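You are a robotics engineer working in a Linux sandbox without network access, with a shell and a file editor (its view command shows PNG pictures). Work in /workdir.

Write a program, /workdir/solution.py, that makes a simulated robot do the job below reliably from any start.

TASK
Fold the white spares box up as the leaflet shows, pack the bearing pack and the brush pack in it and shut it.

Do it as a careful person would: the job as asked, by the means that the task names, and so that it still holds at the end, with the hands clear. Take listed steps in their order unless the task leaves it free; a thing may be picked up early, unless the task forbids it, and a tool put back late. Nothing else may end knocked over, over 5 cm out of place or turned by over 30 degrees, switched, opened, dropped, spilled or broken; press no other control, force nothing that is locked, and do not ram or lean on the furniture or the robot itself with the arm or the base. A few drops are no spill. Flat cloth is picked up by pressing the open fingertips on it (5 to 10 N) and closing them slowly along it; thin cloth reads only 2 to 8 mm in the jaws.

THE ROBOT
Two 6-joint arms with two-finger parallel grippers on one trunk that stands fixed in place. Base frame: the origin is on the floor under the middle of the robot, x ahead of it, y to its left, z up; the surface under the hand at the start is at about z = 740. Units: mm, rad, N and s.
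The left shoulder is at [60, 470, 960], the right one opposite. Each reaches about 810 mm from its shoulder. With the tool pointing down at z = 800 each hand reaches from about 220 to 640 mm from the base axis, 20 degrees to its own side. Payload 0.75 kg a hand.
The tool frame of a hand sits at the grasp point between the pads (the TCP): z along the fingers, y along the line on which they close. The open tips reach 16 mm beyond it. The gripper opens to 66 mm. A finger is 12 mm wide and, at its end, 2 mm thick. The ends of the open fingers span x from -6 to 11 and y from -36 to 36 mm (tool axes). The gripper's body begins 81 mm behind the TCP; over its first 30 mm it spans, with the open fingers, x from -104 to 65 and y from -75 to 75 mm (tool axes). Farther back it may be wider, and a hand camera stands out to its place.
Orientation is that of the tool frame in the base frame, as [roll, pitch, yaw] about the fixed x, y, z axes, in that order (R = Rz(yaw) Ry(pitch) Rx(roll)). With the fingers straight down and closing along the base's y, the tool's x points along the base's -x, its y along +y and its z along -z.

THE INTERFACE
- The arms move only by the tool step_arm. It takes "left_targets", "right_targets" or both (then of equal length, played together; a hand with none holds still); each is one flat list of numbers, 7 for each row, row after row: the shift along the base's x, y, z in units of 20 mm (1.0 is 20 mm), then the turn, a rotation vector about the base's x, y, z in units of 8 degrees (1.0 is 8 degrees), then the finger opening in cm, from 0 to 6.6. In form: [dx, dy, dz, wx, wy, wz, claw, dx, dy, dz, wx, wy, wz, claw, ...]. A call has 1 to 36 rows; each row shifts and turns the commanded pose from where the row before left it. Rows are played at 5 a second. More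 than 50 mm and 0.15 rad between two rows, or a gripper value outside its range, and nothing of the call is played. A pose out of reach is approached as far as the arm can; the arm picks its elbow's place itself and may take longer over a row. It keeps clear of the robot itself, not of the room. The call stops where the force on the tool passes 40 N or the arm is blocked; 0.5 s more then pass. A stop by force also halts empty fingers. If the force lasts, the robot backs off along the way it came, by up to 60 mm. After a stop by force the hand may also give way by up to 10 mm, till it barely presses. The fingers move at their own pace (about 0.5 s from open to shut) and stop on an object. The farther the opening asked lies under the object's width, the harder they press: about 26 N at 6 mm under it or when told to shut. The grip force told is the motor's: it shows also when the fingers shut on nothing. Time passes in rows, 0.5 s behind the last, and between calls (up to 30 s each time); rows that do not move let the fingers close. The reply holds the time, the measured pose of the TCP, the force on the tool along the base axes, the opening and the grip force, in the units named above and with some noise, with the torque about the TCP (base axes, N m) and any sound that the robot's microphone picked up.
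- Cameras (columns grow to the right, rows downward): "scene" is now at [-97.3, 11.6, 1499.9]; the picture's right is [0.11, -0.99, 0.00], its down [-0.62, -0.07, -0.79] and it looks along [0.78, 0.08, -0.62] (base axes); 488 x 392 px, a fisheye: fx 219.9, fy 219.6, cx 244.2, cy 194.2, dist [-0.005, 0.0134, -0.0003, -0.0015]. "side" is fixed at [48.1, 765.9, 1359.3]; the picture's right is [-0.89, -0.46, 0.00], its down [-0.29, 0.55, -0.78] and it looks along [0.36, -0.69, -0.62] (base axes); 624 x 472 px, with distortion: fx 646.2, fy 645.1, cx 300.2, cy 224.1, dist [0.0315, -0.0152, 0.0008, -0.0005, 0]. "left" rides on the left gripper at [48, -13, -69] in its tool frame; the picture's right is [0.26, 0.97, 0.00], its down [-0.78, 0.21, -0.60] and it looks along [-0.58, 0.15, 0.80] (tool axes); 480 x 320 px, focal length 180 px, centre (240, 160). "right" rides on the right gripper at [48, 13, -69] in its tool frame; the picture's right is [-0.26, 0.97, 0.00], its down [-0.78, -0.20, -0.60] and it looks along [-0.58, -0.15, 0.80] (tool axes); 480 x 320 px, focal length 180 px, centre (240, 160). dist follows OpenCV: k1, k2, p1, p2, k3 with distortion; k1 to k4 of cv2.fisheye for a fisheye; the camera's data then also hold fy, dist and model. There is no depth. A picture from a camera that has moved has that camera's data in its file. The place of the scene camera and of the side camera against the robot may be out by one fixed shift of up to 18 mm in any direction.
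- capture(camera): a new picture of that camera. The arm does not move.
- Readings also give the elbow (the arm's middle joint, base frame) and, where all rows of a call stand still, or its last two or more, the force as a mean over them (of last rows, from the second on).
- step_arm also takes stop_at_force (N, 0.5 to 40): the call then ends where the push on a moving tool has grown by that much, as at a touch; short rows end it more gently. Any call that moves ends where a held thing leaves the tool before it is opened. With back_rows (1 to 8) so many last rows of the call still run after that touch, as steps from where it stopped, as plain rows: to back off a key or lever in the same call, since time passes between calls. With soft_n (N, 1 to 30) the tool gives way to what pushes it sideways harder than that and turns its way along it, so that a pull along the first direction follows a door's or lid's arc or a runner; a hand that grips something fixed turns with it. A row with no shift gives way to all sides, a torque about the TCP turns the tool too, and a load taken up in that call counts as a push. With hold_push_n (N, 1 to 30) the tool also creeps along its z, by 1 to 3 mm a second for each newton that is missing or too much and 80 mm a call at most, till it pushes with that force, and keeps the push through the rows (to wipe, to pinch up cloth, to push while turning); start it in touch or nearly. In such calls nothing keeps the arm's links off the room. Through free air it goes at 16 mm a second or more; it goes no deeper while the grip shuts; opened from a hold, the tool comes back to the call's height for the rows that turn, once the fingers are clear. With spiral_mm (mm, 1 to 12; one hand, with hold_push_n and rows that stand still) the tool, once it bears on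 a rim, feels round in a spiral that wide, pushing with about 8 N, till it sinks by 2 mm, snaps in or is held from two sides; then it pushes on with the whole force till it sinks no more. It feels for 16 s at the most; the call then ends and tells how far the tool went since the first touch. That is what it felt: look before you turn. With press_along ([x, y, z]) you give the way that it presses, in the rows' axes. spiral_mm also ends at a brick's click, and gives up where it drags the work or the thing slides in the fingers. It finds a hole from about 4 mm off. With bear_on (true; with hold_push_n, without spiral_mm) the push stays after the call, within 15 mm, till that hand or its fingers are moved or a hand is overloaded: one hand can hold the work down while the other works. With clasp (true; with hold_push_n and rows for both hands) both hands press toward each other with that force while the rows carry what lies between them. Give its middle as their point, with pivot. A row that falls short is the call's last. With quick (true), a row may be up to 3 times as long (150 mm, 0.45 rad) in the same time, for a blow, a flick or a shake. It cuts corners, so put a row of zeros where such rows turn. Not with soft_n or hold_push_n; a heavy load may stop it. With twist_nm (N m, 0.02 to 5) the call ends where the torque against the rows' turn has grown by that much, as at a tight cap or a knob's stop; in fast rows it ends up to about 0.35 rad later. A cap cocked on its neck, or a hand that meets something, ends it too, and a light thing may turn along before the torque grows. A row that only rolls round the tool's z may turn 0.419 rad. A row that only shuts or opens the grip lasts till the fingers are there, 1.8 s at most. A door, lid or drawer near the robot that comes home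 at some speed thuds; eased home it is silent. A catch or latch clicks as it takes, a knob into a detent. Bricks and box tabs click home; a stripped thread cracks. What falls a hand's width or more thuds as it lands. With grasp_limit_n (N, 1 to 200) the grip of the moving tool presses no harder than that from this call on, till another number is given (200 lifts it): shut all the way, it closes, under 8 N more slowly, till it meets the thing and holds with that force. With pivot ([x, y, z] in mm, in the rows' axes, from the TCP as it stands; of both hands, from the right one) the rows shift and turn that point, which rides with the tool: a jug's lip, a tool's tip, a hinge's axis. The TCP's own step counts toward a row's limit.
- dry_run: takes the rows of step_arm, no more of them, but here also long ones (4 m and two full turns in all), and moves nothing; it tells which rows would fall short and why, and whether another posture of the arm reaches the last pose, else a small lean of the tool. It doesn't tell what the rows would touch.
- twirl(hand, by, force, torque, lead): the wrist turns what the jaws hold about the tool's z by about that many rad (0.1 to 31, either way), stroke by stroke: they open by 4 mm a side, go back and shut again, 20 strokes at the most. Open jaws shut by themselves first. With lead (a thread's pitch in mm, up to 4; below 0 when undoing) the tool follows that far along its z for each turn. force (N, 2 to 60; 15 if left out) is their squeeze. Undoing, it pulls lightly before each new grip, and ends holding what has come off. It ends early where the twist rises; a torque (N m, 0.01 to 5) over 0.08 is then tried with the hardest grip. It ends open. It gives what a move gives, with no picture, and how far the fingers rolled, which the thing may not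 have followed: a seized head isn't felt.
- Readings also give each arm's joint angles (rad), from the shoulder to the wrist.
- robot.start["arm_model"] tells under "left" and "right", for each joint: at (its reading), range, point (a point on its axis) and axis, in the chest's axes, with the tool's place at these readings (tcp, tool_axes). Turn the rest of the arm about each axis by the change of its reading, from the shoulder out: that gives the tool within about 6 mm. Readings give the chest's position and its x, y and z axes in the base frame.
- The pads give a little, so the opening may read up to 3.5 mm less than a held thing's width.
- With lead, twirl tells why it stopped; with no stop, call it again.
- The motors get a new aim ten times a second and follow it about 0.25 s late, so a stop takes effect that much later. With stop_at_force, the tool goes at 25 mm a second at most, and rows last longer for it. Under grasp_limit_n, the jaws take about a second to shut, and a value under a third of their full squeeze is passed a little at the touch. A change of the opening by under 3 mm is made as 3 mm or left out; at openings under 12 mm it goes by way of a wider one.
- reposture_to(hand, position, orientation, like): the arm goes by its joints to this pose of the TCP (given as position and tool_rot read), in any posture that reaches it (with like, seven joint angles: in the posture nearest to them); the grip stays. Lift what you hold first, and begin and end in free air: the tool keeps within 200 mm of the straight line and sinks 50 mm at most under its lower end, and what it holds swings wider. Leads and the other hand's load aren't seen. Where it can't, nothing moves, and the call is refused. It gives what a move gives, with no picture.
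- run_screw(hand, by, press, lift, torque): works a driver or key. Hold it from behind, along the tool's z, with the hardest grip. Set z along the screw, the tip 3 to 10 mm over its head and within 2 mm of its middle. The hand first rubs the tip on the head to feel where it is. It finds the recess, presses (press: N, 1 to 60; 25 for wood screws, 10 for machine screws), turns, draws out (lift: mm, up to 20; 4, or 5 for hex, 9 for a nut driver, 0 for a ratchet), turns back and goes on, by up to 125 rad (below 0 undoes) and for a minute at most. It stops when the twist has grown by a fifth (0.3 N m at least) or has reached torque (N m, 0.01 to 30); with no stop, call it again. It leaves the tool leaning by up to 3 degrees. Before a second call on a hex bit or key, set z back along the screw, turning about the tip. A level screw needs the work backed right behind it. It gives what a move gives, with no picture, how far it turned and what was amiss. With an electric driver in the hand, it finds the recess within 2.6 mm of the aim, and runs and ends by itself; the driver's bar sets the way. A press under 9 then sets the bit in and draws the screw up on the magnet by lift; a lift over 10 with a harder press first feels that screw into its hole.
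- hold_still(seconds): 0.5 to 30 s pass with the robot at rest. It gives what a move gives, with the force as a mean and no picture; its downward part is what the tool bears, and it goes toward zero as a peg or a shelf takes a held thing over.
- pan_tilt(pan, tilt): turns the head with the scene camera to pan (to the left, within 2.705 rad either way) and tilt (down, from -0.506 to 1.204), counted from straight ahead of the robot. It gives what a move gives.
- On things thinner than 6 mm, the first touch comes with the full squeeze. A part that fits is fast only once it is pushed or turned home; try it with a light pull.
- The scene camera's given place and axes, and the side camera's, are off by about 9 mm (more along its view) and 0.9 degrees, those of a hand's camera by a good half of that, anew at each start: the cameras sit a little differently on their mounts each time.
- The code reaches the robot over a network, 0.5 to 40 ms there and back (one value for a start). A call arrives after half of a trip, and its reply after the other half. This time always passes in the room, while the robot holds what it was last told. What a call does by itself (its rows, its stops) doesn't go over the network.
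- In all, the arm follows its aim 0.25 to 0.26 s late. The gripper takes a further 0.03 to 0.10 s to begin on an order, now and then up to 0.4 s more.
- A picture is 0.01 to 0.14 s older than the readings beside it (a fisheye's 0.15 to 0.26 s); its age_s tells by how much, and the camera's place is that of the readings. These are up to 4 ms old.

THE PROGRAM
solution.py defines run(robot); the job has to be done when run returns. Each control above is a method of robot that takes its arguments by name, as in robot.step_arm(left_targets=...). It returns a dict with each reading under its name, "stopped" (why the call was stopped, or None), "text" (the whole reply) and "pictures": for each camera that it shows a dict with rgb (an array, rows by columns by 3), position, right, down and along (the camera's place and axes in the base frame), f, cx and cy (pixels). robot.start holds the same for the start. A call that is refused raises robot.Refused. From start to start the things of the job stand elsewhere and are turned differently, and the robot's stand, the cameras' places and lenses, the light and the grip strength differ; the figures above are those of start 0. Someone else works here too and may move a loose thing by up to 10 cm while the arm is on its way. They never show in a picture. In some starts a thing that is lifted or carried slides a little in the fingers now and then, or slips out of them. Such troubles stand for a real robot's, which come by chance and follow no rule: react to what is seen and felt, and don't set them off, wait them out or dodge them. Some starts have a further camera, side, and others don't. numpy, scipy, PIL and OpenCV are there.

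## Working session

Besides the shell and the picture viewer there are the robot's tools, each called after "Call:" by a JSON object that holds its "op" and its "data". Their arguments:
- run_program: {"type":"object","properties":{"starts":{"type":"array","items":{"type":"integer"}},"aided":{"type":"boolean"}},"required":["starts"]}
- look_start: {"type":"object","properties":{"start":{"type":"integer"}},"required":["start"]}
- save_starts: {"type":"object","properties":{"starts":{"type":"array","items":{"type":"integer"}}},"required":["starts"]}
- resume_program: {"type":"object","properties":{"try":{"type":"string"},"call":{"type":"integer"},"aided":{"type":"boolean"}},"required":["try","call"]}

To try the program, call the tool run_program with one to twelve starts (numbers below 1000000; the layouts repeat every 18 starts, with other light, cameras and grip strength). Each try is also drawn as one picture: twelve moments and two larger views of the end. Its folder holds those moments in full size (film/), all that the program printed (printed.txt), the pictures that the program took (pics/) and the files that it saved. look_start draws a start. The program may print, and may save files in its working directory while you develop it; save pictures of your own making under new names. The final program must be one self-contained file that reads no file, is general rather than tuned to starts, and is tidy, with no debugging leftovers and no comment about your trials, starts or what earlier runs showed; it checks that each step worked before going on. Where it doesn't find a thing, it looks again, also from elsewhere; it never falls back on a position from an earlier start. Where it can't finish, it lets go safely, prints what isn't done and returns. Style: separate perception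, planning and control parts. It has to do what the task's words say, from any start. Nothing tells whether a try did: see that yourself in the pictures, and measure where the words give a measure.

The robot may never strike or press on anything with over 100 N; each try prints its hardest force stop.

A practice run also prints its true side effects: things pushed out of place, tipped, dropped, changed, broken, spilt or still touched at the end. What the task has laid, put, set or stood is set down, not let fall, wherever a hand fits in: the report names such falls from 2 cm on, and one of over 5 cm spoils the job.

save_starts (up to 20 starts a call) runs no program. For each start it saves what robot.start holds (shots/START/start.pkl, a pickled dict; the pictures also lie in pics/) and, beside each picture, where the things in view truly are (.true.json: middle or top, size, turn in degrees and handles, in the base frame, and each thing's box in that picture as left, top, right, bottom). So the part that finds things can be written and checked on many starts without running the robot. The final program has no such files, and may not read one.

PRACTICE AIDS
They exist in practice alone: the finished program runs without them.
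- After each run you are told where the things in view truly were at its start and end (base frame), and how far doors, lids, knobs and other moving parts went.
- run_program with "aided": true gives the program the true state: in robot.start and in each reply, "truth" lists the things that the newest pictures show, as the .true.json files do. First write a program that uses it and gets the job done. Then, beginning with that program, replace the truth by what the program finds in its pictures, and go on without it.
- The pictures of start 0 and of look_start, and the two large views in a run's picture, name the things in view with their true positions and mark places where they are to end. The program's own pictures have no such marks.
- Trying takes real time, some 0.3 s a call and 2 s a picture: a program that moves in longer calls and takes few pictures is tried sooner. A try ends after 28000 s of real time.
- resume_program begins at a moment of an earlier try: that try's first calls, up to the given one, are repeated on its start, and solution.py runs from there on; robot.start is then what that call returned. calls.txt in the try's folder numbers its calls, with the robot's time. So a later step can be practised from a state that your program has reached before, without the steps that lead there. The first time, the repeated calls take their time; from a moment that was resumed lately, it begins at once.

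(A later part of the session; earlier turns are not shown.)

Call:
{"op": "run_program", "data": {"starts": [168,170,171,172,174,175,176,177,178,179,166,167], "aided": true}}

```text
start 168: the program ran to its end; ended at 1255 s after 602 calls; force stops 0; side effects: none; picture: runs/068_start168/film.png
truly, at the start (base frame, mm): white spares box middle [321.0, 182.0, 741.0], turned 12.0 degrees; bearing pack middle [273.0, -161.0, 748.0], turned 5.0 degrees; white spares box inside top [321.0, 183.0, 743.0], turned 12.0 degrees; brush pack middle [328.0, -88.0, 748.0], turned 12.0 degrees; white spares box front wall middle [344.0, 75.0, 741.0], turned to -0.0 degrees (shut 90.0, open 0.0); white spares box inner wall middle [357.0, 15.0, 741.0], turned to -0.0 degrees (shut 90.0, open 0.0); white spares box wall top middle [351.0, 45.0, 741.0], turned to -0.0 degrees (shut 90.0, open 0.0); white spares box left side middle [214.0, 158.0, 741.0], turned to -0.0 degrees (shut 90.0, open 0.0); white spares box right side middle [428.0, 205.0, 741.0], turned to -0.0 degrees (shut 90.0, open 0.0); white spares box left front ear middle [237.0, 53.0, 741.0], turned to -0.0 degrees (shut 90.0, open 0.0); white spares box right front ear middle [450.0, 99.0, 741.0], turned to -0.0 degrees (shut 90.0, open 0.0); white spares box back wall middle [298.0, 288.0, 741.0], turned to -0.0 degrees (shut 90.0, open 0.0); white spares box left back ear middle [192.0, 264.0, 741.0], turned to 0.0 degrees (shut 90.0, open 0.0); white spares box right back ear middle [405.0, 310.0, 741.0], turned to 0.0 degrees (shut 90.0, open 0.0); white spares box lid middle [276.0, 390.0, 741.0], turned to -0.0 degrees (shut 90.0, open 0.0); white spares box left lid wing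 middle [179.0, 372.0, 741.0], turned to 0.0 degrees (shut 90.0, open 0.0)
truly, at the end (base frame, mm): white spares box middle [383.0, -23.0, 741.0], turned 0.0 degrees; bearing pack middle [383.0, -49.0, 751.0], turned 2.0 degrees; white spares box inside top [383.0, -22.0, 743.0], turned 0.0 degrees; brush pack middle [382.0, 10.0, 751.0], turned 0.0 degrees; white spares box wall top middle [383.0, -102.0, 797.0], turned to 89.1 degrees (shut 90.0, open 0.0); white spares box left front ear middle [331.0, -102.0, 769.0], turned to 89.6 degrees (shut 90.0, open 0.0); white spares box front wall middle [383.0, -105.0, 769.0], turned to 89.5 degrees (shut 90.0, open 0.0); white spares box inner wall middle [383.0, -98.0, 769.0], turned to 90.2 degrees (shut 90.0, open 0.0); white spares box lid flap middle [383.0, -94.0, 768.0], turned to 85.4 degrees (shut 90.0, open 0.0); white spares box right front ear middle [435.0, -102.0, 769.0], turned to 89.6 degrees (shut 90.0, open 0.0); white spares box left back ear middle [331.0, 55.0, 769.0], turned to 89.6 degrees (shut 90.0, open 0.0); white spares box back wall middle [383.0, 59.0, 769.0], turned to 87.8 degrees (shut 90.0, open 0.0); white spares box right back ear middle [435.0, 55.0, 769.0], turned to 89.6 degrees (shut 90.0, open 0.0); leaflet middle [687.0, 264.0, 873.0], turned -73.0 degrees; white spares box left side middle [301.0, -23.0, 769.0], turned to 89.6 degrees (shut 90.0, open 0.0); white spares box left lid wing middle [306.0, -19.0, 772.0], turned to 91.1 degrees (shut 90.0, open 0.0)
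truly, parts that move: white spares box front wall turns from 90 (shut) to 0 (open) degrees: -0 at the start, -0.2 to 90.5 on the way, 89.5 at the end; white spares box inner wall turns from 90 (shut) to 0 (open) degrees: -0 at the start, -0 to 123.5 on the way, 90.2 at the end; white spares box wall top turns from 90 (shut) to 0 (open) degrees: -0 at the start, -0.1 to 91 on the way, 89.1 at the end; white spares box left side turns from 90 (shut) to 0 (open) degrees: -0 at the start, -0 to 142.5 on the way, 89.6 at the end; white spares box right side turns from 90 (shut) to 0 (open) degrees: -0 at the start, -0 to 137.7 on the way, 89.6 at the end; white spares box left front ear turns from 90 (shut) to 0 (open) degrees: -0 at the start, -17.2 to 149.6 on the way, 89.6 at the end; white spares box right front ear turns from 90 (shut) to 0 (open) degrees: -0 at the start, -6.2 to 149.7 on the way, 89.6 at the end; white spares box back wall turns from 90 (shut) to 0 (open) degrees: -0 at the start, -1.7 to 90.5 on the way, 87.8 at the end
The box is folded, packed and shut.

start 170: the program ran to its end; ended at 1463 s after 696 calls; force stops 0; side effects: none; picture: runs/068_start170/film.png
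truly, at the start (base frame, mm): white spares box middle [402.0, 132.0, 741.0], turned -1.0 degrees; bearing pack middle [306.0, -244.0, 748.0], turned -44.0 degrees; white spares box inside top [402.0, 133.0, 743.0], turned -1.0 degrees; brush pack middle [502.0, -156.0, 748.0], turned 35.0 degrees; white spares box inner wall middle [398.0, -39.0, 741.0], turned to -0.0 degrees (shut 90.0, open 0.0); white spares box front wall middle [399.0, 23.0, 741.0], turned to -0.0 degrees (shut 90.0, open 0.0); white spares box left side middle [293.0, 134.0, 741.0], turned to -0.0 degrees (shut 90.0, open 0.0); white spares box left front ear middle [290.0, 27.0, 741.0], turned to -0.0 degrees (shut 90.0, open 0.0); white spares box wall top middle [399.0, -8.0, 741.0], turned to -0.0 degrees (shut 90.0, open 0.0); white spares box right side middle [511.0, 129.0, 741.0], turned to -0.0 degrees (shut 90.0, open 0.0); white spares box left back ear middle [296.0, 242.0, 741.0], turned to 0.0 degrees (shut 90.0, open 0.0); white spares box back wall middle [405.0, 241.0, 741.0], turned to -0.0 degrees (shut 90.0, open 0.0); white spares box right front ear middle [508.0, 22.0, 741.0], turned to -0.0 degrees (shut 90.0, open 0.0); white spares box right back ear middle [514.0, 237.0, 741.0], turned to 0.0 degrees (shut 90.0, open 0.0); white spares box lid middle [407.0, 345.0, 741.0], turned to 0.0 degrees (shut 90.0, open 0.0); white spares box left lid wing middle [309.0, 351.0, 741.0], turned to 0.0 degrees (shut 90.0, open 0.0)
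truly, at the end (base frame, mm): white spares box middle [382.0, -20.0, 741.0], turned 0.0 degrees; bearing pack middle [385.0, -40.0, 751.0], turned 0.0 degrees; white spares box inside top [382.0, -18.0, 743.0], turned 0.0 degrees; brush pack middle [380.0, 17.0, 751.0], turned 0.0 degrees; white spares box wall top middle [382.0, -98.0, 796.0], turned to 92.7 degrees (shut 90.0, open 0.0); white spares box left front ear middle [329.0, -98.0, 769.0], turned to 89.6 degrees (shut 90.0, open 0.0); white spares box front wall middle [382.0, -102.0, 769.0], turned to 89.5 degrees (shut 90.0, open 0.0); white spares box inner wall middle [382.0, -94.0, 769.0], turned to 86.6 degrees (shut 90.0, open 0.0); white spares box lid flap middle [382.0, -90.0, 768.0], turned to 85.6 degrees (shut 90.0, open 0.0); white spares box left back ear middle [329.0, 59.0, 769.0], turned to 89.5 degrees (shut 90.0, open 0.0); white spares box right front ear middle [434.0, -98.0, 769.0], turned to 89.6 degrees (shut 90.0, open 0.0); white spares box back wall middle [382.0, 63.0, 769.0], turned to 87.8 degrees (shut 90.0, open 0.0); white spares box right back ear middle [434.0, 59.0, 769.0], turned to 89.5 degrees (shut 90.0, open 0.0); white spares box left side middle [300.0, -20.0, 769.0], turned to 89.7 degrees (shut 90.0, open 0.0)
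truly, parts that move: white spares box inner wall turns from 90 (shut) to 0 (open) degrees: -0 at the start, -0 to 131.3 on the way, 86.6 at the end; white spares box front wall turns from 90 (shut) to 0 (open) degrees: -0 at the start, -0.2 to 90.5 on the way, 89.5 at the end; white spares box left side turns from 90 (shut) to 0 (open) degrees: -0 at the start, -0 to 139.9 on the way, 89.7 at the end; white spares box left front ear turns from 90 (shut) to 0 (open) degrees: -0 at the start, -11 to 149.8 on the way, 89.6 at the end; white spares box wall top turns from 90 (shut) to 0 (open) degrees: -0 at the start, -0 to 95 on the way, 92.7 at the end; white spares box right side turns from 90 (shut) to 0 (open) degrees: -0 at the start, -0 to 143.9 on the way, 89.7 at the end; white spares box left back ear turns from 90 (shut) to 0 (open) degrees: 0 at the start, -10.9 to 147.9 on the way, 89.5 at the end; white spares box back wall turns from 90 (shut) to 0 (open) degrees: -0 at the start, -2 to 90.5 on the way, 87.8 at the end
The box is folded, packed and shut.

start 171: the program ran to its end; ended at 1336 s after 630 calls; force stops 0; side effects: none; picture: runs/068_start171/film.png
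truly, at the start (base frame, mm): white spares box middle [375.0, 45.0, 741.0], turned -5.0 degrees; bearing pack middle [303.0, -211.0, 748.0], turned 33.0 degrees; white spares box inside top [375.0, 47.0, 743.0], turned -5.0 degrees; brush pack middle [505.0, -218.0, 748.0], turned 4.0 degrees; white spares box left side middle [267.0, 56.0, 741.0], turned to -0.0 degrees (shut 90.0, open 0.0); white spares box back wall middle [386.0, 154.0, 741.0], turned to -0.0 degrees (shut 90.0, open 0.0); white spares box left back ear middle [277.0, 163.0, 741.0], turned to 0.0 degrees (shut 90.0, open 0.0); white spares box front wall middle [365.0, -63.0, 741.0], turned to -0.0 degrees (shut 90.0, open 0.0); white spares box right side middle [484.0, 35.0, 741.0], turned to -0.0 degrees (shut 90.0, open 0.0); white spares box left front ear middle [256.0, -51.0, 741.0], turned to -0.0 degrees (shut 90.0, open 0.0); white spares box right back ear middle [494.0, 142.0, 741.0], turned to 0.0 degrees (shut 90.0, open 0.0); white spares box wall top middle [362.0, -94.0, 741.0], turned to -0.0 degrees (shut 90.0, open 0.0); white spares box lid middle [396.0, 258.0, 741.0], turned to 0.0 degrees (shut 90.0, open 0.0); white spares box left lid wing middle [298.0, 270.0, 741.0], turned to 0.0 degrees (shut 90.0, open 0.0); white spares box right front ear middle [473.0, -72.0, 741.0], turned to -0.0 degrees (shut 90.0, open 0.0); white spares box inner wall middle [359.0, -124.0, 741.0], turned to -0.0 degrees (shut 90.0, open 0.0)
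truly, at the end (base frame, mm): white spares box middle [387.0, -29.0, 741.0], turned 1.0 degrees; bearing pack middle [391.0, -49.0, 751.0], turned 1.0 degrees; white spares box inside top [387.0, -27.0, 743.0], turned 1.0 degrees; brush pack middle [384.0, 7.0, 751.0], turned 0.0 degrees; white spares box wall top middle [388.0, -107.0, 796.0], turned to 91.0 degrees (shut 90.0, open 0.0); white spares box left front ear middle [336.0, -108.0, 769.0], turned to 89.6 degrees (shut 90.0, open 0.0); white spares box front wall middle [388.0, -111.0, 769.0], turned to 89.5 degrees (shut 90.0, open 0.0); white spares box inner wall middle [388.0, -104.0, 769.0], turned to 88.3 degrees (shut 90.0, open 0.0); white spares box lid flap middle [388.0, -99.0, 769.0], turned to 85.8 degrees (shut 90.0, open 0.0); white spares box right front ear middle [440.0, -107.0, 769.0], turned to 89.6 degrees (shut 90.0, open 0.0); white spares box left back ear middle [334.0, 49.0, 769.0], turned to 89.7 degrees (shut 90.0, open 0.0); white spares box back wall middle [386.0, 54.0, 769.0], turned to 87.8 degrees (shut 90.0, open 0.0); white spares box left side middle [305.0, -30.0, 769.0], turned to 89.7 degrees (shut 90.0, open 0.0); white spares box left lid wing middle [310.0, -26.0, 773.0], turned to 90.0 degrees (shut 90.0, open 0.0); white spares box lid middle [387.0, -22.0, 794.0], turned to 94.0 degrees (shut 90.0, open 0.0); white spares box right back ear middle [438.0, 50.0, 769.0], turned to 89.5 degrees (shut 90.0, open 0.0)
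truly, parts that move: white spares box left side turns from 90 (shut) to 0 (open) degrees: -0 at the start, -0 to 142.9 on the way, 89.7 at the end; white spares box back wall turns from 90 (shut) to 0 (open) degrees: -0 at the start, -2.2 to 90.5 on the way, 87.8 at the end; white spares box left back ear turns from 90 (shut) to 0 (open) degrees: 0 at the start, -18.5 to 152.1 on the way, 89.7 at the end; white spares box front wall turns from 90 (shut) to 0 (open) degrees: -0 at the start, -0.2 to 90.5 on the way, 89.5 at the end; white spares box right side turns from 90 (shut) to 0 (open) degrees: -0 at the start, -0 to 143.4 on the way, 89.7 at the end; white spares box left front ear turns from 90 (shut) to 0 (open) degrees: -0 at the start, -18.5 to 149.7 on the way, 89.6 at the end; white spares box right back ear turns from 90 (shut) to 0 (open) degrees: 0 at the start, -19.3 to 153.2 on the way, 89.5 at the end; white spares box wall top turns from 90 (shut) to 0 (open) degrees: -0 at the start, -0.1 to 92.9 on the way, 91 at the end
The box is folded, packed and shut.

start 172: the program ran to its end; ended at 1393 s after 668 calls; force stops 0; side effects: none; picture: runs/068_start172/film.png
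truly, at the start (base frame, mm): white spares box middle [417.0, 134.0, 741.0], turned -23.0 degrees; bearing pack middle [373.0, -210.0, 748.0], turned -40.0 degrees; white spares box inside top [417.0, 136.0, 743.0], turned -23.0 degrees; brush pack middle [493.0, -236.0, 748.0], turned 5.0 degrees; white spares box left front ear middle [274.0, 78.0, 741.0], turned to -0.0 degrees (shut 90.0, open 0.0); white spares box left side middle [316.0, 177.0, 741.0], turned to -0.0 degrees (shut 90.0, open 0.0); white spares box front wall middle [374.0, 33.0, 741.0], turned to -0.0 degrees (shut 90.0, open 0.0); white spares box inner wall middle [350.0, -23.0, 741.0], turned to -0.0 degrees (shut 90.0, open 0.0); white spares box wall top middle [362.0, 5.0, 741.0], turned to -0.0 degrees (shut 90.0, open 0.0); white spares box left back ear middle [358.0, 276.0, 741.0], turned to 0.0 degrees (shut 90.0, open 0.0); white spares box back wall middle [459.0, 235.0, 741.0], turned to -0.0 degrees (shut 90.0, open 0.0); white spares box right front ear middle [475.0, -8.0, 741.0], turned to -0.0 degrees (shut 90.0, open 0.0); white spares box right side middle [517.0, 91.0, 741.0], turned to -0.0 degrees (shut 90.0, open 0.0); white spares box right back ear middle [559.0, 191.0, 741.0], turned to 0.0 degrees (shut 90.0, open 0.0); white spares box left lid wing middle [411.0, 372.0, 741.0], turned to 0.0 degrees (shut 90.0, open 0.0)
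truly, at the end (base frame, mm): white spares box middle [387.0, -34.0, 741.0], turned 1.0 degrees; bearing pack middle [388.0, -54.0, 751.0], turned 2.0 degrees; white spares box inside top [386.0, -32.0, 743.0], turned 1.0 degrees; brush pack middle [381.0, 2.0, 751.0], turned 1.0 degrees; white spares box wall top middle [387.0, -112.0, 797.0], turned to 89.9 degrees (shut 90.0, open 0.0); white spares box left front ear middle [335.0, -113.0, 769.0], turned to 89.6 degrees (shut 90.0, open 0.0); white spares box front wall middle [387.0, -116.0, 769.0], turned to 89.5 degrees (shut 90.0, open 0.0); white spares box inner wall middle [387.0, -109.0, 769.0], turned to 89.3 degrees (shut 90.0, open 0.0); white spares box lid flap middle [387.0, -104.0, 767.0], turned to 85.3 degrees (shut 90.0, open 0.0); white spares box right front ear middle [440.0, -112.0, 769.0], turned to 89.6 degrees (shut 90.0, open 0.0); white spares box left back ear middle [333.0, 44.0, 769.0], turned to 89.5 degrees (shut 90.0, open 0.0); white spares box back wall middle [386.0, 49.0, 769.0], turned to 87.9 degrees (shut 90.0, open 0.0); white spares box left side middle [305.0, -35.0, 769.0], turned to 89.7 degrees (shut 90.0, open 0.0); white spares box left lid wing middle [311.0, -30.0, 772.0], turned to 95.4 degrees (shut 90.0, open 0.0); white spares box lid middle [386.0, -27.0, 793.0], turned to 94.4 degrees (shut 90.0, open 0.0); white spares box right back ear middle [438.0, 45.0, 769.0], turned to 89.5 degrees (shut 90.0, open 0.0)
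truly, parts that move: white spares box left front ear turns from 90 (shut) to 0 (open) degrees: -0 at the start, -18.5 to 149.1 on the way, 89.6 at the end; white spares box left side turns from 90 (shut) to 0 (open) degrees: -0 at the start, -0 to 142.9 on the way, 89.7 at the end; white spares box front wall turns from 90 (shut) to 0 (open) degrees: -0 at the start, -0.2 to 90.5 on the way, 89.5 at the end; white spares box inner wall turns from 90 (shut) to 0 (open) degrees: -0 at the start, -0 to 130.8 on the way, 89.3 at the end; white spares box wall top turns from 90 (shut) to 0 (open) degrees: -0 at the start, -0.1 to 91.9 on the way, 89.9 at the end; white spares box left back ear turns from 90 (shut) to 0 (open) degrees: 0 at the start, -18.5 to 152.4 on the way, 89.5 at the end; white spares box back wall turns from 90 (shut) to 0 (open) degrees: -0 at the start, -1.8 to 90.5 on the way, 87.9 at the end; white spares box right front ear turns from 90 (shut) to 0 (open) degrees: -0 at the start, -23.2 to 150.7 on the way, 89.6 at the end
The box is folded, packed and shut.

start 174: the program ran to its end; ended at 1406 s after 674 calls; force stops 0; side effects: none; picture: runs/068_start174/film.png
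truly, at the start (base frame, mm): white spares box middle [424.0, 135.0, 741.0], turned 27.0 degrees; bearing pack middle [322.0, -236.0, 748.0], turned -19.0 degrees; white spares box inside top [423.0, 137.0, 743.0], turned 27.0 degrees; brush pack middle [319.0, -84.0, 748.0], turned -12.0 degrees; white spares box back wall middle [375.0, 233.0, 741.0], turned to -0.0 degrees (shut 90.0, open 0.0); white spares box left back ear middle [279.0, 182.0, 741.0], turned to 0.0 degrees (shut 90.0, open 0.0); white spares box lid middle [329.0, 326.0, 741.0], turned to 0.0 degrees (shut 90.0, open 0.0); white spares box right back ear middle [473.0, 280.0, 741.0], turned to 0.0 degrees (shut 90.0, open 0.0); white spares box left side middle [327.0, 86.0, 741.0], turned to -0.0 degrees (shut 90.0, open 0.0); white spares box left lid wing middle [239.0, 285.0, 741.0], turned to 0.0 degrees (shut 90.0, open 0.0); white spares box left front ear middle [375.0, -10.0, 741.0], turned to -0.0 degrees (shut 90.0, open 0.0); white spares box right side middle [522.0, 184.0, 741.0], turned to -0.0 degrees (shut 90.0, open 0.0); white spares box right lid wing middle [415.0, 373.0, 741.0], turned to 0.0 degrees (shut 90.0, open 0.0); white spares box inner wall middle [501.0, -17.0, 741.0], turned to -0.0 degrees (shut 90.0, open 0.0); white spares box front wall middle [473.0, 37.0, 741.0], turned to -0.0 degrees (shut 90.0, open 0.0); white spares box lid flap middle [284.0, 414.0, 741.0], turned to 0.0 degrees (shut 90.0, open 0.0)
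truly, at the end (base frame, mm): white spares box middle [389.0, -15.0, 741.0], turned -1.0 degrees; bearing pack middle [391.0, -38.0, 751.0], turned 0.0 degrees; white spares box inside top [389.0, -13.0, 743.0], turned -1.0 degrees; brush pack middle [393.0, 23.0, 751.0], turned -1.0 degrees; white spares box wall top middle [388.0, -93.0, 797.0], turned to 89.4 degrees (shut 90.0, open 0.0); white spares box left front ear middle [335.0, -93.0, 769.0], turned to 89.6 degrees (shut 90.0, open 0.0); white spares box front wall middle [388.0, -97.0, 769.0], turned to 89.5 degrees (shut 90.0, open 0.0); white spares box inner wall middle [388.0, -90.0, 769.0], turned to 89.9 degrees (shut 90.0, open 0.0); white spares box lid flap middle [388.0, -85.0, 767.0], turned to 85.7 degrees (shut 90.0, open 0.0); white spares box right front ear middle [440.0, -94.0, 769.0], turned to 89.6 degrees (shut 90.0, open 0.0); white spares box left back ear middle [338.0, 64.0, 769.0], turned to 89.5 degrees (shut 90.0, open 0.0); white spares box back wall middle [390.0, 67.0, 769.0], turned to 88.3 degrees (shut 90.0, open 0.0); white spares box right back ear middle [442.0, 63.0, 769.0], turned to 89.5 degrees (shut 90.0, open 0.0); white spares box left side middle [307.0, -14.0, 769.0], turned to 89.7 degrees (shut 90.0, open 0.0)
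truly, parts that move: white spares box back wall turns from 90 (shut) to 0 (open) degrees: -0 at the start, -2 to 90.5 on the way, 88.3 at the end; white spares box left back ear turns from 90 (shut) to 0 (open) degrees: 0 at the start, -16.1 to 148.7 on the way, 89.5 at the end; white spares box lid turns from 90 (shut) to 0 (open) degrees: 0 at the start, -1.1 to 94.2 on the way, 94.2 at the end; white spares box right back ear turns from 90 (shut) to 0 (open) degrees: 0 at the start, -27.1 to 150.6 on the way, 89.5 at the end; white spares box left side turns from 90 (shut) to 0 (open) degrees: -0 at the start, -0 to 142 on the way, 89.7 at the end; white spares box left lid wing turns from 90 (shut) to 0 (open) degrees: 0 at the start, -0.1 to 154.7 on the way, 91.6 at the end; white spares box left front ear turns from 90 (shut) to 0 (open) degrees: -0 at the start, -16.2 to 149.5 on the way, 89.6 at the end; white spares box right side turns from 90 (shut) to 0 (open) degrees: -0 at the start, -0 to 146.1 on the way, 89.7 at the end
The box is folded, packed and shut.

start 175: the program ran to its end; ended at 1507 s after 706 calls; force stops 0; side effects: none; picture: runs/068_start175/film.png
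truly, at the start (base frame, mm): white spares box middle [391.0, 78.0, 741.0], turned -28.0 degrees; bearing pack middle [336.0, -176.0, 748.0], turned 31.0 degrees; white spares box inside top [392.0, 79.0, 743.0], turned -28.0 degrees; brush pack middle [547.0, -171.0, 748.0], turned 20.0 degrees; white spares box left side middle [295.0, 130.0, 741.0], turned to -0.0 degrees (shut 90.0, open 0.0); white spares box inner wall middle [310.0, -72.0, 742.0], turned to 0.0 degrees (shut 90.0, open 0.0); white spares box left back ear middle [346.0, 224.0, 741.0], turned to 0.0 degrees (shut 90.0, open 0.0); white spares box right front ear middle [436.0, -69.0, 742.0], turned to 0.0 degrees (shut 90.0, open 0.0); white spares box wall top middle [325.0, -46.0, 742.0], turned to 0.0 degrees (shut 90.0, open 0.0); white spares box back wall middle [443.0, 174.0, 741.0], turned to 0.0 degrees (shut 90.0, open 0.0); white spares box front wall middle [339.0, -18.0, 742.0], turned to 0.0 degrees (shut 90.0, open 0.0); white spares box left front ear middle [244.0, 35.0, 742.0], turned to -0.0 degrees (shut 90.0, open 0.0); white spares box left lid wing middle [408.0, 315.0, 741.0], turned to 0.0 degrees (shut 90.0, open 0.0); white spares box lid middle [492.0, 266.0, 741.0], turned to 0.0 degrees (shut 90.0, open 0.0); white spares box right side middle [487.0, 26.0, 741.0], turned to 0.0 degrees (shut 90.0, open 0.0); white spares box right back ear middle [538.0, 121.0, 741.0], turned to 0.0 degrees (shut 90.0, open 0.0)
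truly, at the end (base frame, mm): white spares box middle [394.0, -40.0, 741.0], turned -1.0 degrees; bearing pack middle [394.0, -62.0, 751.0], turned 0.0 degrees; white spares box inside top [394.0, -38.0, 743.0], turned -1.0 degrees; brush pack middle [394.0, -2.0, 751.0], turned -1.0 degrees; white spares box wall top middle [393.0, -118.0, 797.0], turned to 90.0 degrees (shut 90.0, open 0.0); white spares box left front ear middle [341.0, -117.0, 769.0], turned to 89.6 degrees (shut 90.0, open 0.0); white spares box front wall middle [393.0, -122.0, 769.0], turned to 89.5 degrees (shut 90.0, open 0.0); white spares box inner wall middle [393.0, -114.0, 769.0], turned to 89.3 degrees (shut 90.0, open 0.0); white spares box lid flap middle [393.0, -110.0, 767.0], turned to 85.2 degrees (shut 90.0, open 0.0); white spares box right front ear middle [445.0, -119.0, 769.0], turned to 89.6 degrees (shut 90.0, open 0.0); white spares box left back ear middle [342.0, 39.0, 769.0], turned to 89.5 degrees (shut 90.0, open 0.0); white spares box left side middle [312.0, -39.0, 769.0], turned to 89.7 degrees (shut 90.0, open 0.0); white spares box left lid wing middle [317.0, -34.0, 772.0], turned to 91.0 degrees (shut 90.0, open 0.0); white spares box back wall middle [395.0, 43.0, 769.0], turned to 87.9 degrees (shut 90.0, open 0.0); white spares box lid middle [394.0, -33.0, 793.0], turned to 94.6 degrees (shut 90.0, open 0.0)
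truly, parts that move: white spares box left side turns from 90 (shut) to 0 (open) degrees: -0 at the start, -0 to 143.1 on the way, 89.7 at the end; white spares box inner wall turns from 90 (shut) to 0 (open) degrees: 0 at the start, 0 to 126.6 on the way, 89.3 at the end; white spares box left back ear turns from 90 (shut) to 0 (open) degrees: 0 at the start, -18.4 to 154.9 on the way, 89.5 at the end; white spares box right front ear turns from 90 (shut) to 0 (open) degrees: 0 at the start, -13.1 to 149.2 on the way, 89.6 at the end; white spares box wall top turns from 90 (shut) to 0 (open) degrees: 0 at the start, 0 to 91.6 on the way, 90 at the end; white spares box back wall turns from 90 (shut) to 0 (open) degrees: 0 at the start, -1.8 to 90.5 on the way, 87.9 at the end; white spares box front wall turns from 90 (shut) to 0 (open) degrees: 0 at the start, -0.2 to 90.5 on the way, 89.5 at the end; white spares box left front ear turns from 90 (shut) to 0 (open) degrees: -0 at the start, -18.5 to 149.4 on the way, 89.6 at the end
The box is folded, packed and shut.

start 176: the program ran to its end; ended at 1278 s after 608 calls; force stops 0; side effects: none; picture: runs/068_start176/film.png
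truly, at the start (base frame, mm): white spares box middle [452.0, 123.0, 741.0], turned -4.0 degrees; bearing pack middle [291.0, -177.0, 748.0], turned -34.0 degrees; white spares box inside top [452.0, 124.0, 743.0], turned -4.0 degrees; brush pack middle [464.0, -177.0, 748.0], turned -28.0 degrees; white spares box inner wall middle [441.0, -48.0, 741.0], turned to -0.0 degrees (shut 90.0, open 0.0); white spares box wall top middle [443.0, -17.0, 741.0], turned to -0.0 degrees (shut 90.0, open 0.0); white spares box front wall middle [445.0, 14.0, 741.0], turned to -0.0 degrees (shut 90.0, open 0.0); white spares box left front ear middle [337.0, 22.0, 741.0], turned to -0.0 degrees (shut 90.0, open 0.0); white spares box right front ear middle [554.0, 8.0, 741.0], turned to -0.0 degrees (shut 90.0, open 0.0); white spares box left side middle [343.0, 130.0, 741.0], turned to -0.0 degrees (shut 90.0, open 0.0); white spares box left back ear middle [350.0, 237.0, 741.0], turned to 0.0 degrees (shut 90.0, open 0.0); white spares box right side middle [561.0, 116.0, 741.0], turned to -0.0 degrees (shut 90.0, open 0.0); white spares box back wall middle [459.0, 232.0, 741.0], turned to -0.0 degrees (shut 90.0, open 0.0); white spares box left lid wing middle [368.0, 345.0, 741.0], turned to 0.0 degrees (shut 90.0, open 0.0)
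truly, at the end (base frame, mm): white spares box middle [385.0, -33.0, 741.0], turned 1.0 degrees; bearing pack middle [386.0, -54.0, 751.0], turned 2.0 degrees; white spares box inside top [385.0, -31.0, 743.0], turned 1.0 degrees; brush pack middle [380.0, 4.0, 751.0], turned 1.0 degrees; white spares box wall top middle [386.0, -112.0, 797.0], turned to 89.5 degrees (shut 90.0, open 0.0); white spares box left front ear middle [333.0, -112.0, 769.0], turned to 89.6 degrees (shut 90.0, open 0.0); white spares box front wall middle [386.0, -115.0, 769.0], turned to 89.5 degrees (shut 90.0, open 0.0); white spares box inner wall middle [386.0, -108.0, 769.0], turned to 89.8 degrees (shut 90.0, open 0.0); white spares box lid flap middle [386.0, -103.0, 769.0], turned to 86.0 degrees (shut 90.0, open 0.0); white spares box right front ear middle [438.0, -111.0, 769.0], turned to 89.6 degrees (shut 90.0, open 0.0); white spares box left back ear middle [332.0, 45.0, 769.0], turned to 89.6 degrees (shut 90.0, open 0.0); white spares box back wall middle [384.0, 49.0, 769.0], turned to 87.8 degrees (shut 90.0, open 0.0); white spares box left side middle [303.0, -34.0, 769.0], turned to 89.6 degrees (shut 90.0, open 0.0); white spares box left lid wing middle [309.0, -30.0, 773.0], turned to 92.3 degrees (shut 90.0, open 0.0); white spares box lid middle [385.0, -26.0, 794.0], turned to 93.9 degrees (shut 90.0, open 0.0); white spares box right back ear middle [436.0, 46.0, 769.0], turned to 89.5 degrees (shut 90.0, open 0.0)
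truly, parts that move: white spares box inner wall turns from 90 (shut) to 0 (open) degrees: -0 at the start, -0 to 124.3 on the way, 89.8 at the end; white spares box wall top turns from 90 (shut) to 0 (open) degrees: -0 at the start, -0 to 91.3 on the way, 89.5 at the end; white spares box front wall turns from 90 (shut) to 0 (open) degrees: -0 at the start, -0.1 to 90.5 on the way, 89.5 at the end; white spares box left front ear turns from 90 (shut) to 0 (open) degrees: -0 at the start, -19 to 149.8 on the way, 89.6 at the end; white spares box right front ear turns from 90 (shut) to 0 (open) degrees: -0 at the start, -4.1 to 150.1 on the way, 89.6 at the end; white spares box left side turns from 90 (shut) to 0 (open) degrees: -0 at the start, -0 to 143.1 on the way, 89.6 at the end; white spares box left back ear turns from 90 (shut) to 0 (open) degrees: 0 at the start, -19 to 152.3 on the way, 89.6 at the end; white spares box right side turns from 90 (shut) to 0 (open) degrees: -0 at the start, -0 to 136.7 on the way, 89.6 at the end
The box is folded, packed and shut.

start 177: the program ran to its end; ended at 1334 s after 653 calls; force stops 0; side effects: none; picture: runs/068_start177/film.png
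truly, at the start (base frame, mm): white spares box middle [443.0, 40.0, 741.0], turned -16.0 degrees; bearing pack middle [360.0, -247.0, 748.0], turned -7.0 degrees; white spares box inside top [443.0, 42.0, 743.0], turned -16.0 degrees; brush pack middle [476.0, -201.0, 748.0], turned 30.0 degrees; white spares box left side middle [338.0, 71.0, 741.0], turned to -0.0 degrees (shut 90.0, open 0.0); white spares box left back ear middle [368.0, 174.0, 741.0], turned to 0.0 degrees (shut 90.0, open 0.0); white spares box left front ear middle [308.0, -33.0, 741.0], turned to -0.0 degrees (shut 90.0, open 0.0); white spares box back wall middle [473.0, 145.0, 741.0], turned to -0.0 degrees (shut 90.0, open 0.0); white spares box front wall middle [412.0, -65.0, 741.0], turned to -0.0 degrees (shut 90.0, open 0.0); white spares box wall top middle [404.0, -94.0, 741.0], turned to -0.0 degrees (shut 90.0, open 0.0); white spares box left lid wing middle [409.0, 276.0, 741.0], turned to 0.0 degrees (shut 90.0, open 0.0); white spares box inner wall middle [395.0, -124.0, 741.0], turned to -0.0 degrees (shut 90.0, open 0.0); white spares box right side middle [548.0, 10.0, 741.0], turned to -0.0 degrees (shut 90.0, open 0.0); white spares box lid middle [502.0, 245.0, 741.0], turned to 0.0 degrees (shut 90.0, open 0.0); white spares box right back ear middle [577.0, 113.0, 741.0], turned to 0.0 degrees (shut 90.0, open 0.0); white spares box right front ear middle [518.0, -93.0, 741.0], turned to -0.0 degrees (shut 90.0, open 0.0)
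truly, at the end (base frame, mm): white spares box middle [391.0, -31.0, 741.0], turned 1.0 degrees; bearing pack middle [395.0, -54.0, 751.0], turned 2.0 degrees; white spares box inside top [391.0, -30.0, 743.0], turned 1.0 degrees; brush pack middle [386.0, 3.0, 751.0], turned 0.0 degrees; white spares box wall top middle [392.0, -110.0, 797.0], turned to 87.9 degrees (shut 90.0, open 0.0); white spares box left front ear middle [339.0, -110.0, 769.0], turned to 89.6 degrees (shut 90.0, open 0.0); white spares box front wall middle [392.0, -113.0, 769.0], turned to 89.5 degrees (shut 90.0, open 0.0); white spares box inner wall middle [392.0, -106.0, 770.0], turned to 91.3 degrees (shut 90.0, open 0.0); white spares box lid flap middle [392.0, -102.0, 769.0], turned to 85.8 degrees (shut 90.0, open 0.0); white spares box right front ear middle [444.0, -109.0, 769.0], turned to 89.6 degrees (shut 90.0, open 0.0); white spares box left back ear middle [337.0, 46.0, 769.0], turned to 89.8 degrees (shut 90.0, open 0.0); white spares box back wall middle [390.0, 51.0, 769.0], turned to 87.8 degrees (shut 90.0, open 0.0); white spares box left side middle [309.0, -32.0, 769.0], turned to 89.6 degrees (shut 90.0, open 0.0); white spares box left lid wing middle [314.0, -28.0, 773.0], turned to 91.6 degrees (shut 90.0, open 0.0); white spares box lid middle [391.0, -24.0, 794.0], turned to 94.0 degrees (shut 90.0, open 0.0); white spares box right back ear middle [442.0, 48.0, 769.0], turned to 89.7 degrees (shut 90.0, open 0.0)
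truly, parts that move: white spares box left side turns from 90 (shut) to 0 (open) degrees: -0 at the start, -0 to 143.2 on the way, 89.6 at the end; white spares box left back ear turns from 90 (shut) to 0 (open) degrees: 0 at the start, -19.1 to 153.2 on the way, 89.8 at the end; white spares box left front ear turns from 90 (shut) to 0 (open) degrees: -0 at the start, -19.1 to 149.4 on the way, 89.6 at the end; white spares box back wall turns from 90 (shut) to 0 (open) degrees: -0 at the start, -2.2 to 90.5 on the way, 87.8 at the end; white spares box front wall turns from 90 (shut) to 0 (open) degrees: -0 at the start, -0.2 to 90.5 on the way, 89.5 at the end; white spares box wall top turns from 90 (shut) to 0 (open) degrees: -0 at the start, -0.1 to 89.5 on the way, 87.9 at the end; white spares box left lid wing turns from 90 (shut) to 0 (open) degrees: 0 at the start, 0 to 154.2 on the way, 91.6 at the end; white spares box inner wall turns from 90 (shut) to 0 (open) degrees: -0 at the start, -0 to 130.5 on the way, 91.3 at the end
The box is folded, packed and shut.

start 178: the program ran to its end; ended at 1409 s after 654 calls; force stops 0; side effects: none; picture: runs/068_start178/film.png
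truly, at the start (base frame, mm): white spares box middle [426.0, 77.0, 741.0], turned 8.0 degrees; bearing pack middle [291.0, -228.0, 748.0], turned -30.0 degrees; white spares box inside top [426.0, 79.0, 743.0], turned 8.0 degrees; brush pack middle [411.0, -244.0, 748.0], turned -20.0 degrees; white spares box left back ear middle [302.0, 168.0, 741.0], turned to 0.0 degrees (shut 90.0, open 0.0); white spares box left side middle [318.0, 61.0, 741.0], turned to -0.0 degrees (shut 90.0, open 0.0); white spares box back wall middle [410.0, 185.0, 741.0], turned to -0.0 degrees (shut 90.0, open 0.0); white spares box left lid wing middle [297.0, 277.0, 741.0], turned to 0.0 degrees (shut 90.0, open 0.0); white spares box left front ear middle [334.0, -45.0, 741.0], turned to -0.0 degrees (shut 90.0, open 0.0); white spares box lid middle [395.0, 288.0, 741.0], turned to 0.0 degrees (shut 90.0, open 0.0); white spares box front wall middle [442.0, -31.0, 741.0], turned to -0.0 degrees (shut 90.0, open 0.0); white spares box right back ear middle [518.0, 199.0, 741.0], turned to 0.0 degrees (shut 90.0, open 0.0); white spares box right side middle [534.0, 93.0, 741.0], turned to -0.0 degrees (shut 90.0, open 0.0); white spares box inner wall middle [451.0, -92.0, 741.0], turned to -0.0 degrees (shut 90.0, open 0.0); white spares box wall top middle [446.0, -62.0, 741.0], turned to -0.0 degrees (shut 90.0, open 0.0); white spares box right lid wing middle [491.0, 306.0, 741.0], turned to 0.0 degrees (shut 90.0, open 0.0)
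truly, at the end (base frame, mm): white spares box middle [383.0, -32.0, 741.0], turned 0.0 degrees; bearing pack middle [386.0, -55.0, 751.0], turned 2.0 degrees; white spares box inside top [383.0, -31.0, 743.0], turned 0.0 degrees; brush pack middle [383.0, 4.0, 751.0], turned 0.0 degrees; white spares box wall top middle [383.0, -111.0, 796.0], turned to 90.9 degrees (shut 90.0, open 0.0); white spares box left front ear middle [331.0, -111.0, 769.0], turned to 89.6 degrees (shut 90.0, open 0.0); white spares box front wall middle [383.0, -114.0, 769.0], turned to 89.5 degrees (shut 90.0, open 0.0); white spares box inner wall middle [383.0, -107.0, 769.0], turned to 88.4 degrees (shut 90.0, open 0.0); white spares box lid flap middle [383.0, -103.0, 769.0], turned to 86.0 degrees (shut 90.0, open 0.0); white spares box right front ear middle [436.0, -111.0, 769.0], turned to 89.6 degrees (shut 90.0, open 0.0); white spares box left back ear middle [331.0, 46.0, 769.0], turned to 89.7 degrees (shut 90.0, open 0.0); white spares box back wall middle [383.0, 50.0, 769.0], turned to 87.9 degrees (shut 90.0, open 0.0); white spares box right back ear middle [435.0, 46.0, 769.0], turned to 89.7 degrees (shut 90.0, open 0.0); white spares box left side middle [302.0, -32.0, 769.0], turned to 89.7 degrees (shut 90.0, open 0.0); white spares box left lid wing middle [309.0, -28.0, 773.0], turned to 97.6 degrees (shut 90.0, open 0.0); white spares box lid middle [383.0, -25.0, 794.0], turned to 93.9 degrees (shut 90.0, open 0.0)
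truly, parts that move: white spares box left back ear turns from 90 (shut) to 0 (open) degrees: 0 at the start, -26.5 to 152 on the way, 89.7 at the end; white spares box left side turns from 90 (shut) to 0 (open) degrees: -0 at the start, -0 to 145.8 on the way, 89.7 at the end; white spares box back wall turns from 90 (shut) to 0 (open) degrees: -0 at the start, -2 to 90.5 on the way, 87.9 at the end; white spares box left lid wing turns from 90 (shut) to 0 (open) degrees: 0 at the start, 0 to 165 on the way, 97.6 at the end; white spares box left front ear turns from 90 (shut) to 0 (open) degrees: -0 at the start, -26.5 to 149.6 on the way, 89.6 at the end; white spares box lid turns from 90 (shut) to 0 (open) degrees: 0 at the start, -1 to 94.3 on the way, 93.9 at the end; white spares box front wall turns from 90 (shut) to 0 (open) degrees: -0 at the start, -0.2 to 90.5 on the way, 89.5 at the end; white spares box right back ear turns from 90 (shut) to 0 (open) degrees: 0 at the start, -22.8 to 154 on the way, 89.7 at the end
The box is folded, packed and shut.

start 179: the program ran to its end; ended at 1309 s after 632 calls; force stops 0; side effects: none; picture: runs/068_start179/film.png
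truly, at the start (base frame, mm): white spares box middle [420.0, 94.0, 741.0], turned -4.0 degrees; bearing pack middle [381.0, -154.0, 748.0], turned -23.0 degrees; white spares box inside top [420.0, 96.0, 743.0], turned -4.0 degrees; brush pack middle [567.0, -208.0, 748.0], turned -25.0 degrees; white spares box left side middle [311.0, 101.0, 741.0], turned to -0.0 degrees (shut 90.0, open 0.0); white spares box left back ear middle [318.0, 208.0, 741.0], turned to 0.0 degrees (shut 90.0, open 0.0); white spares box inner wall middle [409.0, -76.0, 741.0], turned to -0.0 degrees (shut 90.0, open 0.0); white spares box wall top middle [411.0, -46.0, 741.0], turned to -0.0 degrees (shut 90.0, open 0.0); white spares box back wall middle [427.0, 203.0, 741.0], turned to -0.0 degrees (shut 90.0, open 0.0); white spares box left front ear middle [305.0, -6.0, 741.0], turned to -0.0 degrees (shut 90.0, open 0.0); white spares box front wall middle [413.0, -15.0, 741.0], turned to -0.0 degrees (shut 90.0, open 0.0); white spares box left lid wing middle [335.0, 316.0, 741.0], turned to 0.0 degrees (shut 90.0, open 0.0); white spares box lid middle [433.0, 307.0, 741.0], turned to 0.0 degrees (shut 90.0, open 0.0); white spares box right side middle [529.0, 88.0, 741.0], turned to -0.0 degrees (shut 90.0, open 0.0); white spares box right front ear middle [522.0, -20.0, 741.0], turned to -0.0 degrees (shut 90.0, open 0.0); white spares box right back ear middle [535.0, 195.0, 741.0], turned to 0.0 degrees (shut 90.0, open 0.0)
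truly, at the end (base frame, mm): white spares box middle [384.0, -20.0, 741.0], turned 0.0 degrees; bearing pack middle [388.0, -43.0, 751.0], turned 2.0 degrees; white spares box inside top [384.0, -18.0, 743.0], turned 0.0 degrees; brush pack middle [380.0, 18.0, 751.0], turned 1.0 degrees; white spares box wall top middle [384.0, -99.0, 797.0], turned to 88.5 degrees (shut 90.0, open 0.0); white spares box left front ear middle [332.0, -99.0, 769.0], turned to 89.6 degrees (shut 90.0, open 0.0); white spares box front wall middle [384.0, -102.0, 769.0], turned to 89.5 degrees (shut 90.0, open 0.0); white spares box inner wall middle [384.0, -95.0, 770.0], turned to 90.7 degrees (shut 90.0, open 0.0); white spares box lid flap middle [384.0, -90.0, 768.0], turned to 85.7 degrees (shut 90.0, open 0.0); white spares box right front ear middle [437.0, -99.0, 769.0], turned to 89.6 degrees (shut 90.0, open 0.0); white spares box left back ear middle [332.0, 58.0, 769.0], turned to 89.5 degrees (shut 90.0, open 0.0); white spares box back wall middle [384.0, 63.0, 769.0], turned to 87.8 degrees (shut 90.0, open 0.0); white spares box right back ear middle [437.0, 58.0, 769.0], turned to 89.5 degrees (shut 90.0, open 0.0); white spares box left side middle [303.0, -20.0, 769.0], turned to 89.7 degrees (shut 90.0, open 0.0); white spares box lid middle [384.0, -13.0, 794.0], turned to 94.1 degrees (shut 90.0, open 0.0); white spares box left lid wing middle [309.0, -16.0, 772.0], turned to 93.3 degrees (shut 90.0, open 0.0)
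truly, parts that move: white spares box left side turns from 90 (shut) to 0 (open) degrees: -0 at the start, -0 to 144.1 on the way, 89.7 at the end; white spares box left back ear turns from 90 (shut) to 0 (open) degrees: 0 at the start, -21.7 to 151.1 on the way, 89.5 at the end; white spares box inner wall turns from 90 (shut) to 0 (open) degrees: -0 at the start, -0 to 134.1 on the way, 90.7 at the end; white spares box wall top turns from 90 (shut) to 0 (open) degrees: -0 at the start, -0 to 90.3 on the way, 88.5 at the end; white spares box back wall turns from 90 (shut) to 0 (open) degrees: -0 at the start, -1.6 to 90.5 on the way, 87.8 at the end; white spares box left front ear turns from 90 (shut) to 0 (open) degrees: -0 at the start, -21.7 to 149.6 on the way, 89.6 at the end; white spares box front wall turns from 90 (shut) to 0 (open) degrees: -0 at the start, -0.1 to 90.5 on the way, 89.5 at the end; white spares box left lid wing turns from 90 (shut) to 0 (open) degrees: 0 at the start, -0.3 to 157.4 on the way, 93.3 at the end
The box is folded, packed and shut.

start 166: the program ran to its end; ended at 1341 s after 642 calls; force stops 0; side effects: none; picture: runs/068_start166/film.png
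truly, at the start (base frame, mm): white spares box middle [362.0, 61.0, 741.0], turned 32.0 degrees; bearing pack middle [280.0, -173.0, 748.0], turned 13.0 degrees; white spares box inside top [361.0, 62.0, 743.0], turned 32.0 degrees; brush pack middle [492.0, -196.0, 748.0], turned 31.0 degrees; white spares box left front ear middle [327.0, -88.0, 741.0], turned to -0.0 degrees (shut 90.0, open 0.0); white spares box left side middle [270.0, 3.0, 741.0], turned to -0.0 degrees (shut 90.0, open 0.0); white spares box left back ear middle [213.0, 94.0, 741.0], turned to 0.0 degrees (shut 90.0, open 0.0); white spares box back wall middle [304.0, 153.0, 741.0], turned to -0.0 degrees (shut 90.0, open 0.0); white spares box inner wall middle [453.0, -83.0, 741.0], turned to -0.0 degrees (shut 90.0, open 0.0); white spares box wall top middle [437.0, -58.0, 741.0], turned to -0.0 degrees (shut 90.0, open 0.0); white spares box front wall middle [421.0, -32.0, 741.0], turned to -0.0 degrees (shut 90.0, open 0.0); white spares box left lid wing middle [164.0, 192.0, 741.0], turned to 0.0 degrees (shut 90.0, open 0.0); white spares box lid middle [248.0, 241.0, 741.0], turned to -0.0 degrees (shut 90.0, open 0.0); white spares box right side middle [455.0, 119.0, 741.0], turned to -0.0 degrees (shut 90.0, open 0.0); white spares box right back ear middle [397.0, 210.0, 741.0], turned to 0.0 degrees (shut 90.0, open 0.0); white spares box right front ear middle [512.0, 28.0, 741.0], turned to -0.0 degrees (shut 90.0, open 0.0)
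truly, at the end (base frame, mm): white spares box middle [384.0, -28.0, 741.0], turned 1.0 degrees; bearing pack middle [387.0, -51.0, 751.0], turned 1.0 degrees; white spares box inside top [384.0, -27.0, 743.0], turned 1.0 degrees; white spares box wall top middle [384.0, -107.0, 797.0], turned to 90.3 degrees (shut 90.0, open 0.0); white spares box left front ear middle [332.0, -107.0, 769.0], turned to 89.6 degrees (shut 90.0, open 0.0); white spares box front wall middle [384.0, -110.0, 769.0], turned to 89.5 degrees (shut 90.0, open 0.0); white spares box inner wall middle [384.0, -103.0, 769.0], turned to 88.9 degrees (shut 90.0, open 0.0); white spares box lid flap middle [384.0, -98.0, 768.0], turned to 85.5 degrees (shut 90.0, open 0.0); white spares box right front ear middle [437.0, -106.0, 769.0], turned to 89.6 degrees (shut 90.0, open 0.0); white spares box left back ear middle [331.0, 50.0, 769.0], turned to 89.5 degrees (shut 90.0, open 0.0); white spares box back wall middle [383.0, 54.0, 769.0], turned to 87.8 degrees (shut 90.0, open 0.0); white spares box left side middle [302.0, -29.0, 769.0], turned to 89.7 degrees (shut 90.0, open 0.0); white spares box left lid wing middle [308.0, -24.0, 772.0], turned to 93.2 degrees (shut 90.0, open 0.0); white spares box lid middle [384.0, -21.0, 794.0], turned to 94.3 degrees (shut 90.0, open 0.0); white spares box right back ear middle [435.0, 51.0, 769.0], turned to 89.5 degrees (shut 90.0, open 0.0)
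truly, parts that move: white spares box left front ear turns from 90 (shut) to 0 (open) degrees: -0 at the start, -12.7 to 149.7 on the way, 89.6 at the end; white spares box left side turns from 90 (shut) to 0 (open) degrees: -0 at the start, -0 to 140.8 on the way, 89.7 at the end; white spares box left back ear turns from 90 (shut) to 0 (open) degrees: 0 at the start, -12.7 to 152.6 on the way, 89.5 at the end; white spares box back wall turns from 90 (shut) to 0 (open) degrees: -0 at the start, -1.8 to 90.5 on the way, 87.8 at the end; white spares box inner wall turns from 90 (shut) to 0 (open) degrees: -0 at the start, -0 to 130 on the way, 88.9 at the end; white spares box wall top turns from 90 (shut) to 0 (open) degrees: -0 at the start, -0.1 to 92.3 on the way, 90.3 at the end; white spares box front wall turns from 90 (shut) to 0 (open) degrees: -0 at the start, -0.1 to 90.5 on the way, 89.5 at the end; white spares box left lid wing turns from 90 (shut) to 0 (open) degrees: 0 at the start, 0 to 157.5 on the way, 93.2 at the end
The box is folded, packed and shut.

start 167: the program ran to its end; ended at 1376 s after 633 calls; force stops 0; side effects: none; picture: runs/068_start167/film.png
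truly, at the start (base frame, mm): white spares box middle [464.0, 157.0, 741.0], turned 9.0 degrees; bearing pack middle [294.0, -107.0, 748.0], turned -16.0 degrees; white spares box inside top [463.0, 158.0, 743.0], turned 9.0 degrees; brush pack middle [549.0, -115.0, 748.0], turned -26.0 degrees; white spares box inner wall middle [492.0, -12.0, 741.0], turned to 0.0 degrees (shut 90.0, open 0.0); white spares box left front ear middle [374.0, 33.0, 741.0], turned to -0.0 degrees (shut 90.0, open 0.0); white spares box wall top middle [487.0, 18.0, 741.0], turned to 0.0 degrees (shut 90.0, open 0.0); white spares box left side middle [356.0, 139.0, 741.0], turned to 0.0 degrees (shut 90.0, open 0.0); white spares box front wall middle [482.0, 49.0, 741.0], turned to -0.0 degrees (shut 90.0, open 0.0); white spares box left back ear middle [339.0, 245.0, 741.0], turned to 0.0 degrees (shut 90.0, open 0.0); white spares box back wall middle [446.0, 265.0, 741.0], turned to -0.0 degrees (shut 90.0, open 0.0); white spares box left lid wing middle [331.0, 354.0, 741.0], turned to 0.0 degrees (shut 90.0, open 0.0); white spares box right front ear middle [589.0, 69.0, 741.0], turned to -0.0 degrees (shut 90.0, open 0.0); white spares box lid middle [429.0, 367.0, 741.0], turned to 0.0 degrees (shut 90.0, open 0.0); white spares box right side middle [571.0, 175.0, 741.0], turned to 0.0 degrees (shut 90.0, open 0.0); white spares box right back ear middle [554.0, 281.0, 741.0], turned to 0.0 degrees (shut 90.0, open 0.0)
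truly, at the end (base frame, mm): white spares box middle [393.0, -40.0, 741.0], turned 0.0 degrees; bearing pack middle [394.0, -61.0, 751.0], turned 1.0 degrees; white spares box inside top [393.0, -39.0, 743.0], turned 0.0 degrees; brush pack middle [392.0, -14.0, 751.0], turned -1.0 degrees; white spares box wall top middle [392.0, -119.0, 797.0], turned to 75.0 degrees (shut 90.0, open 0.0); white spares box left front ear middle [340.0, -119.0, 769.0], turned to 89.6 degrees (shut 90.0, open 0.0); white spares box front wall middle [392.0, -122.0, 769.0], turned to 89.7 degrees (shut 90.0, open 0.0); white spares box lid flap middle [392.0, -112.0, 782.0], turned to 93.3 degrees (shut 90.0, open 0.0); white spares box inner wall middle [392.0, -115.0, 771.0], turned to 104.1 degrees (shut 90.0, open 0.0); white spares box right front ear middle [445.0, -119.0, 769.0], turned to 89.6 degrees (shut 90.0, open 0.0); white spares box left lid wing middle [295.0, -38.0, 806.0], turned to -13.2 degrees (shut 90.0, open 0.0); white spares box left back ear middle [341.0, 38.0, 769.0], turned to 90.0 degrees (shut 90.0, open 0.0); white spares box lid middle [393.0, -36.0, 801.0], turned to 86.4 degrees (shut 90.0, open 0.0); white spares box left side middle [311.0, -40.0, 769.0], turned to 89.2 degrees (shut 90.0, open 0.0); white spares box back wall middle [393.0, 41.0, 769.0], turned to 90.3 degrees (shut 90.0, open 0.0)
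truly, parts that move: white spares box inner wall turns from 90 (shut) to 0 (open) degrees: 0 at the start, 0 to 134 on the way, 104.1 at the end; white spares box left front ear turns from 90 (shut) to 0 (open) degrees: -0 at the start, -20.8 to 149.8 on the way, 89.6 at the end; white spares box wall top turns from 90 (shut) to 0 (open) degrees: 0 at the start, 0 to 91.6 on the way, 75 at the end; white spares box left side turns from 90 (shut) to 0 (open) degrees: 0 at the start, 0 to 143.7 on the way, 89.2 at the end; white spares box front wall turns from 90 (shut) to 0 (open) degrees: -0 at the start, -0.2 to 90.5 on the way, 89.7 at the end; white spares box left back ear turns from 90 (shut) to 0 (open) degrees: 0 at the start, -20.8 to 152.2 on the way, 90 at the end; white spares box back wall turns from 90 (shut) to 0 (open) degrees: -0 at the start, -1.9 to 91 on the way, 90.3 at the end; white spares box left lid wing turns from 90 (shut) to 0 (open) degrees: 0 at the start, -18.5 to 104.4 on the way, -13.2 at the end
The box is folded, packed and shut.
```

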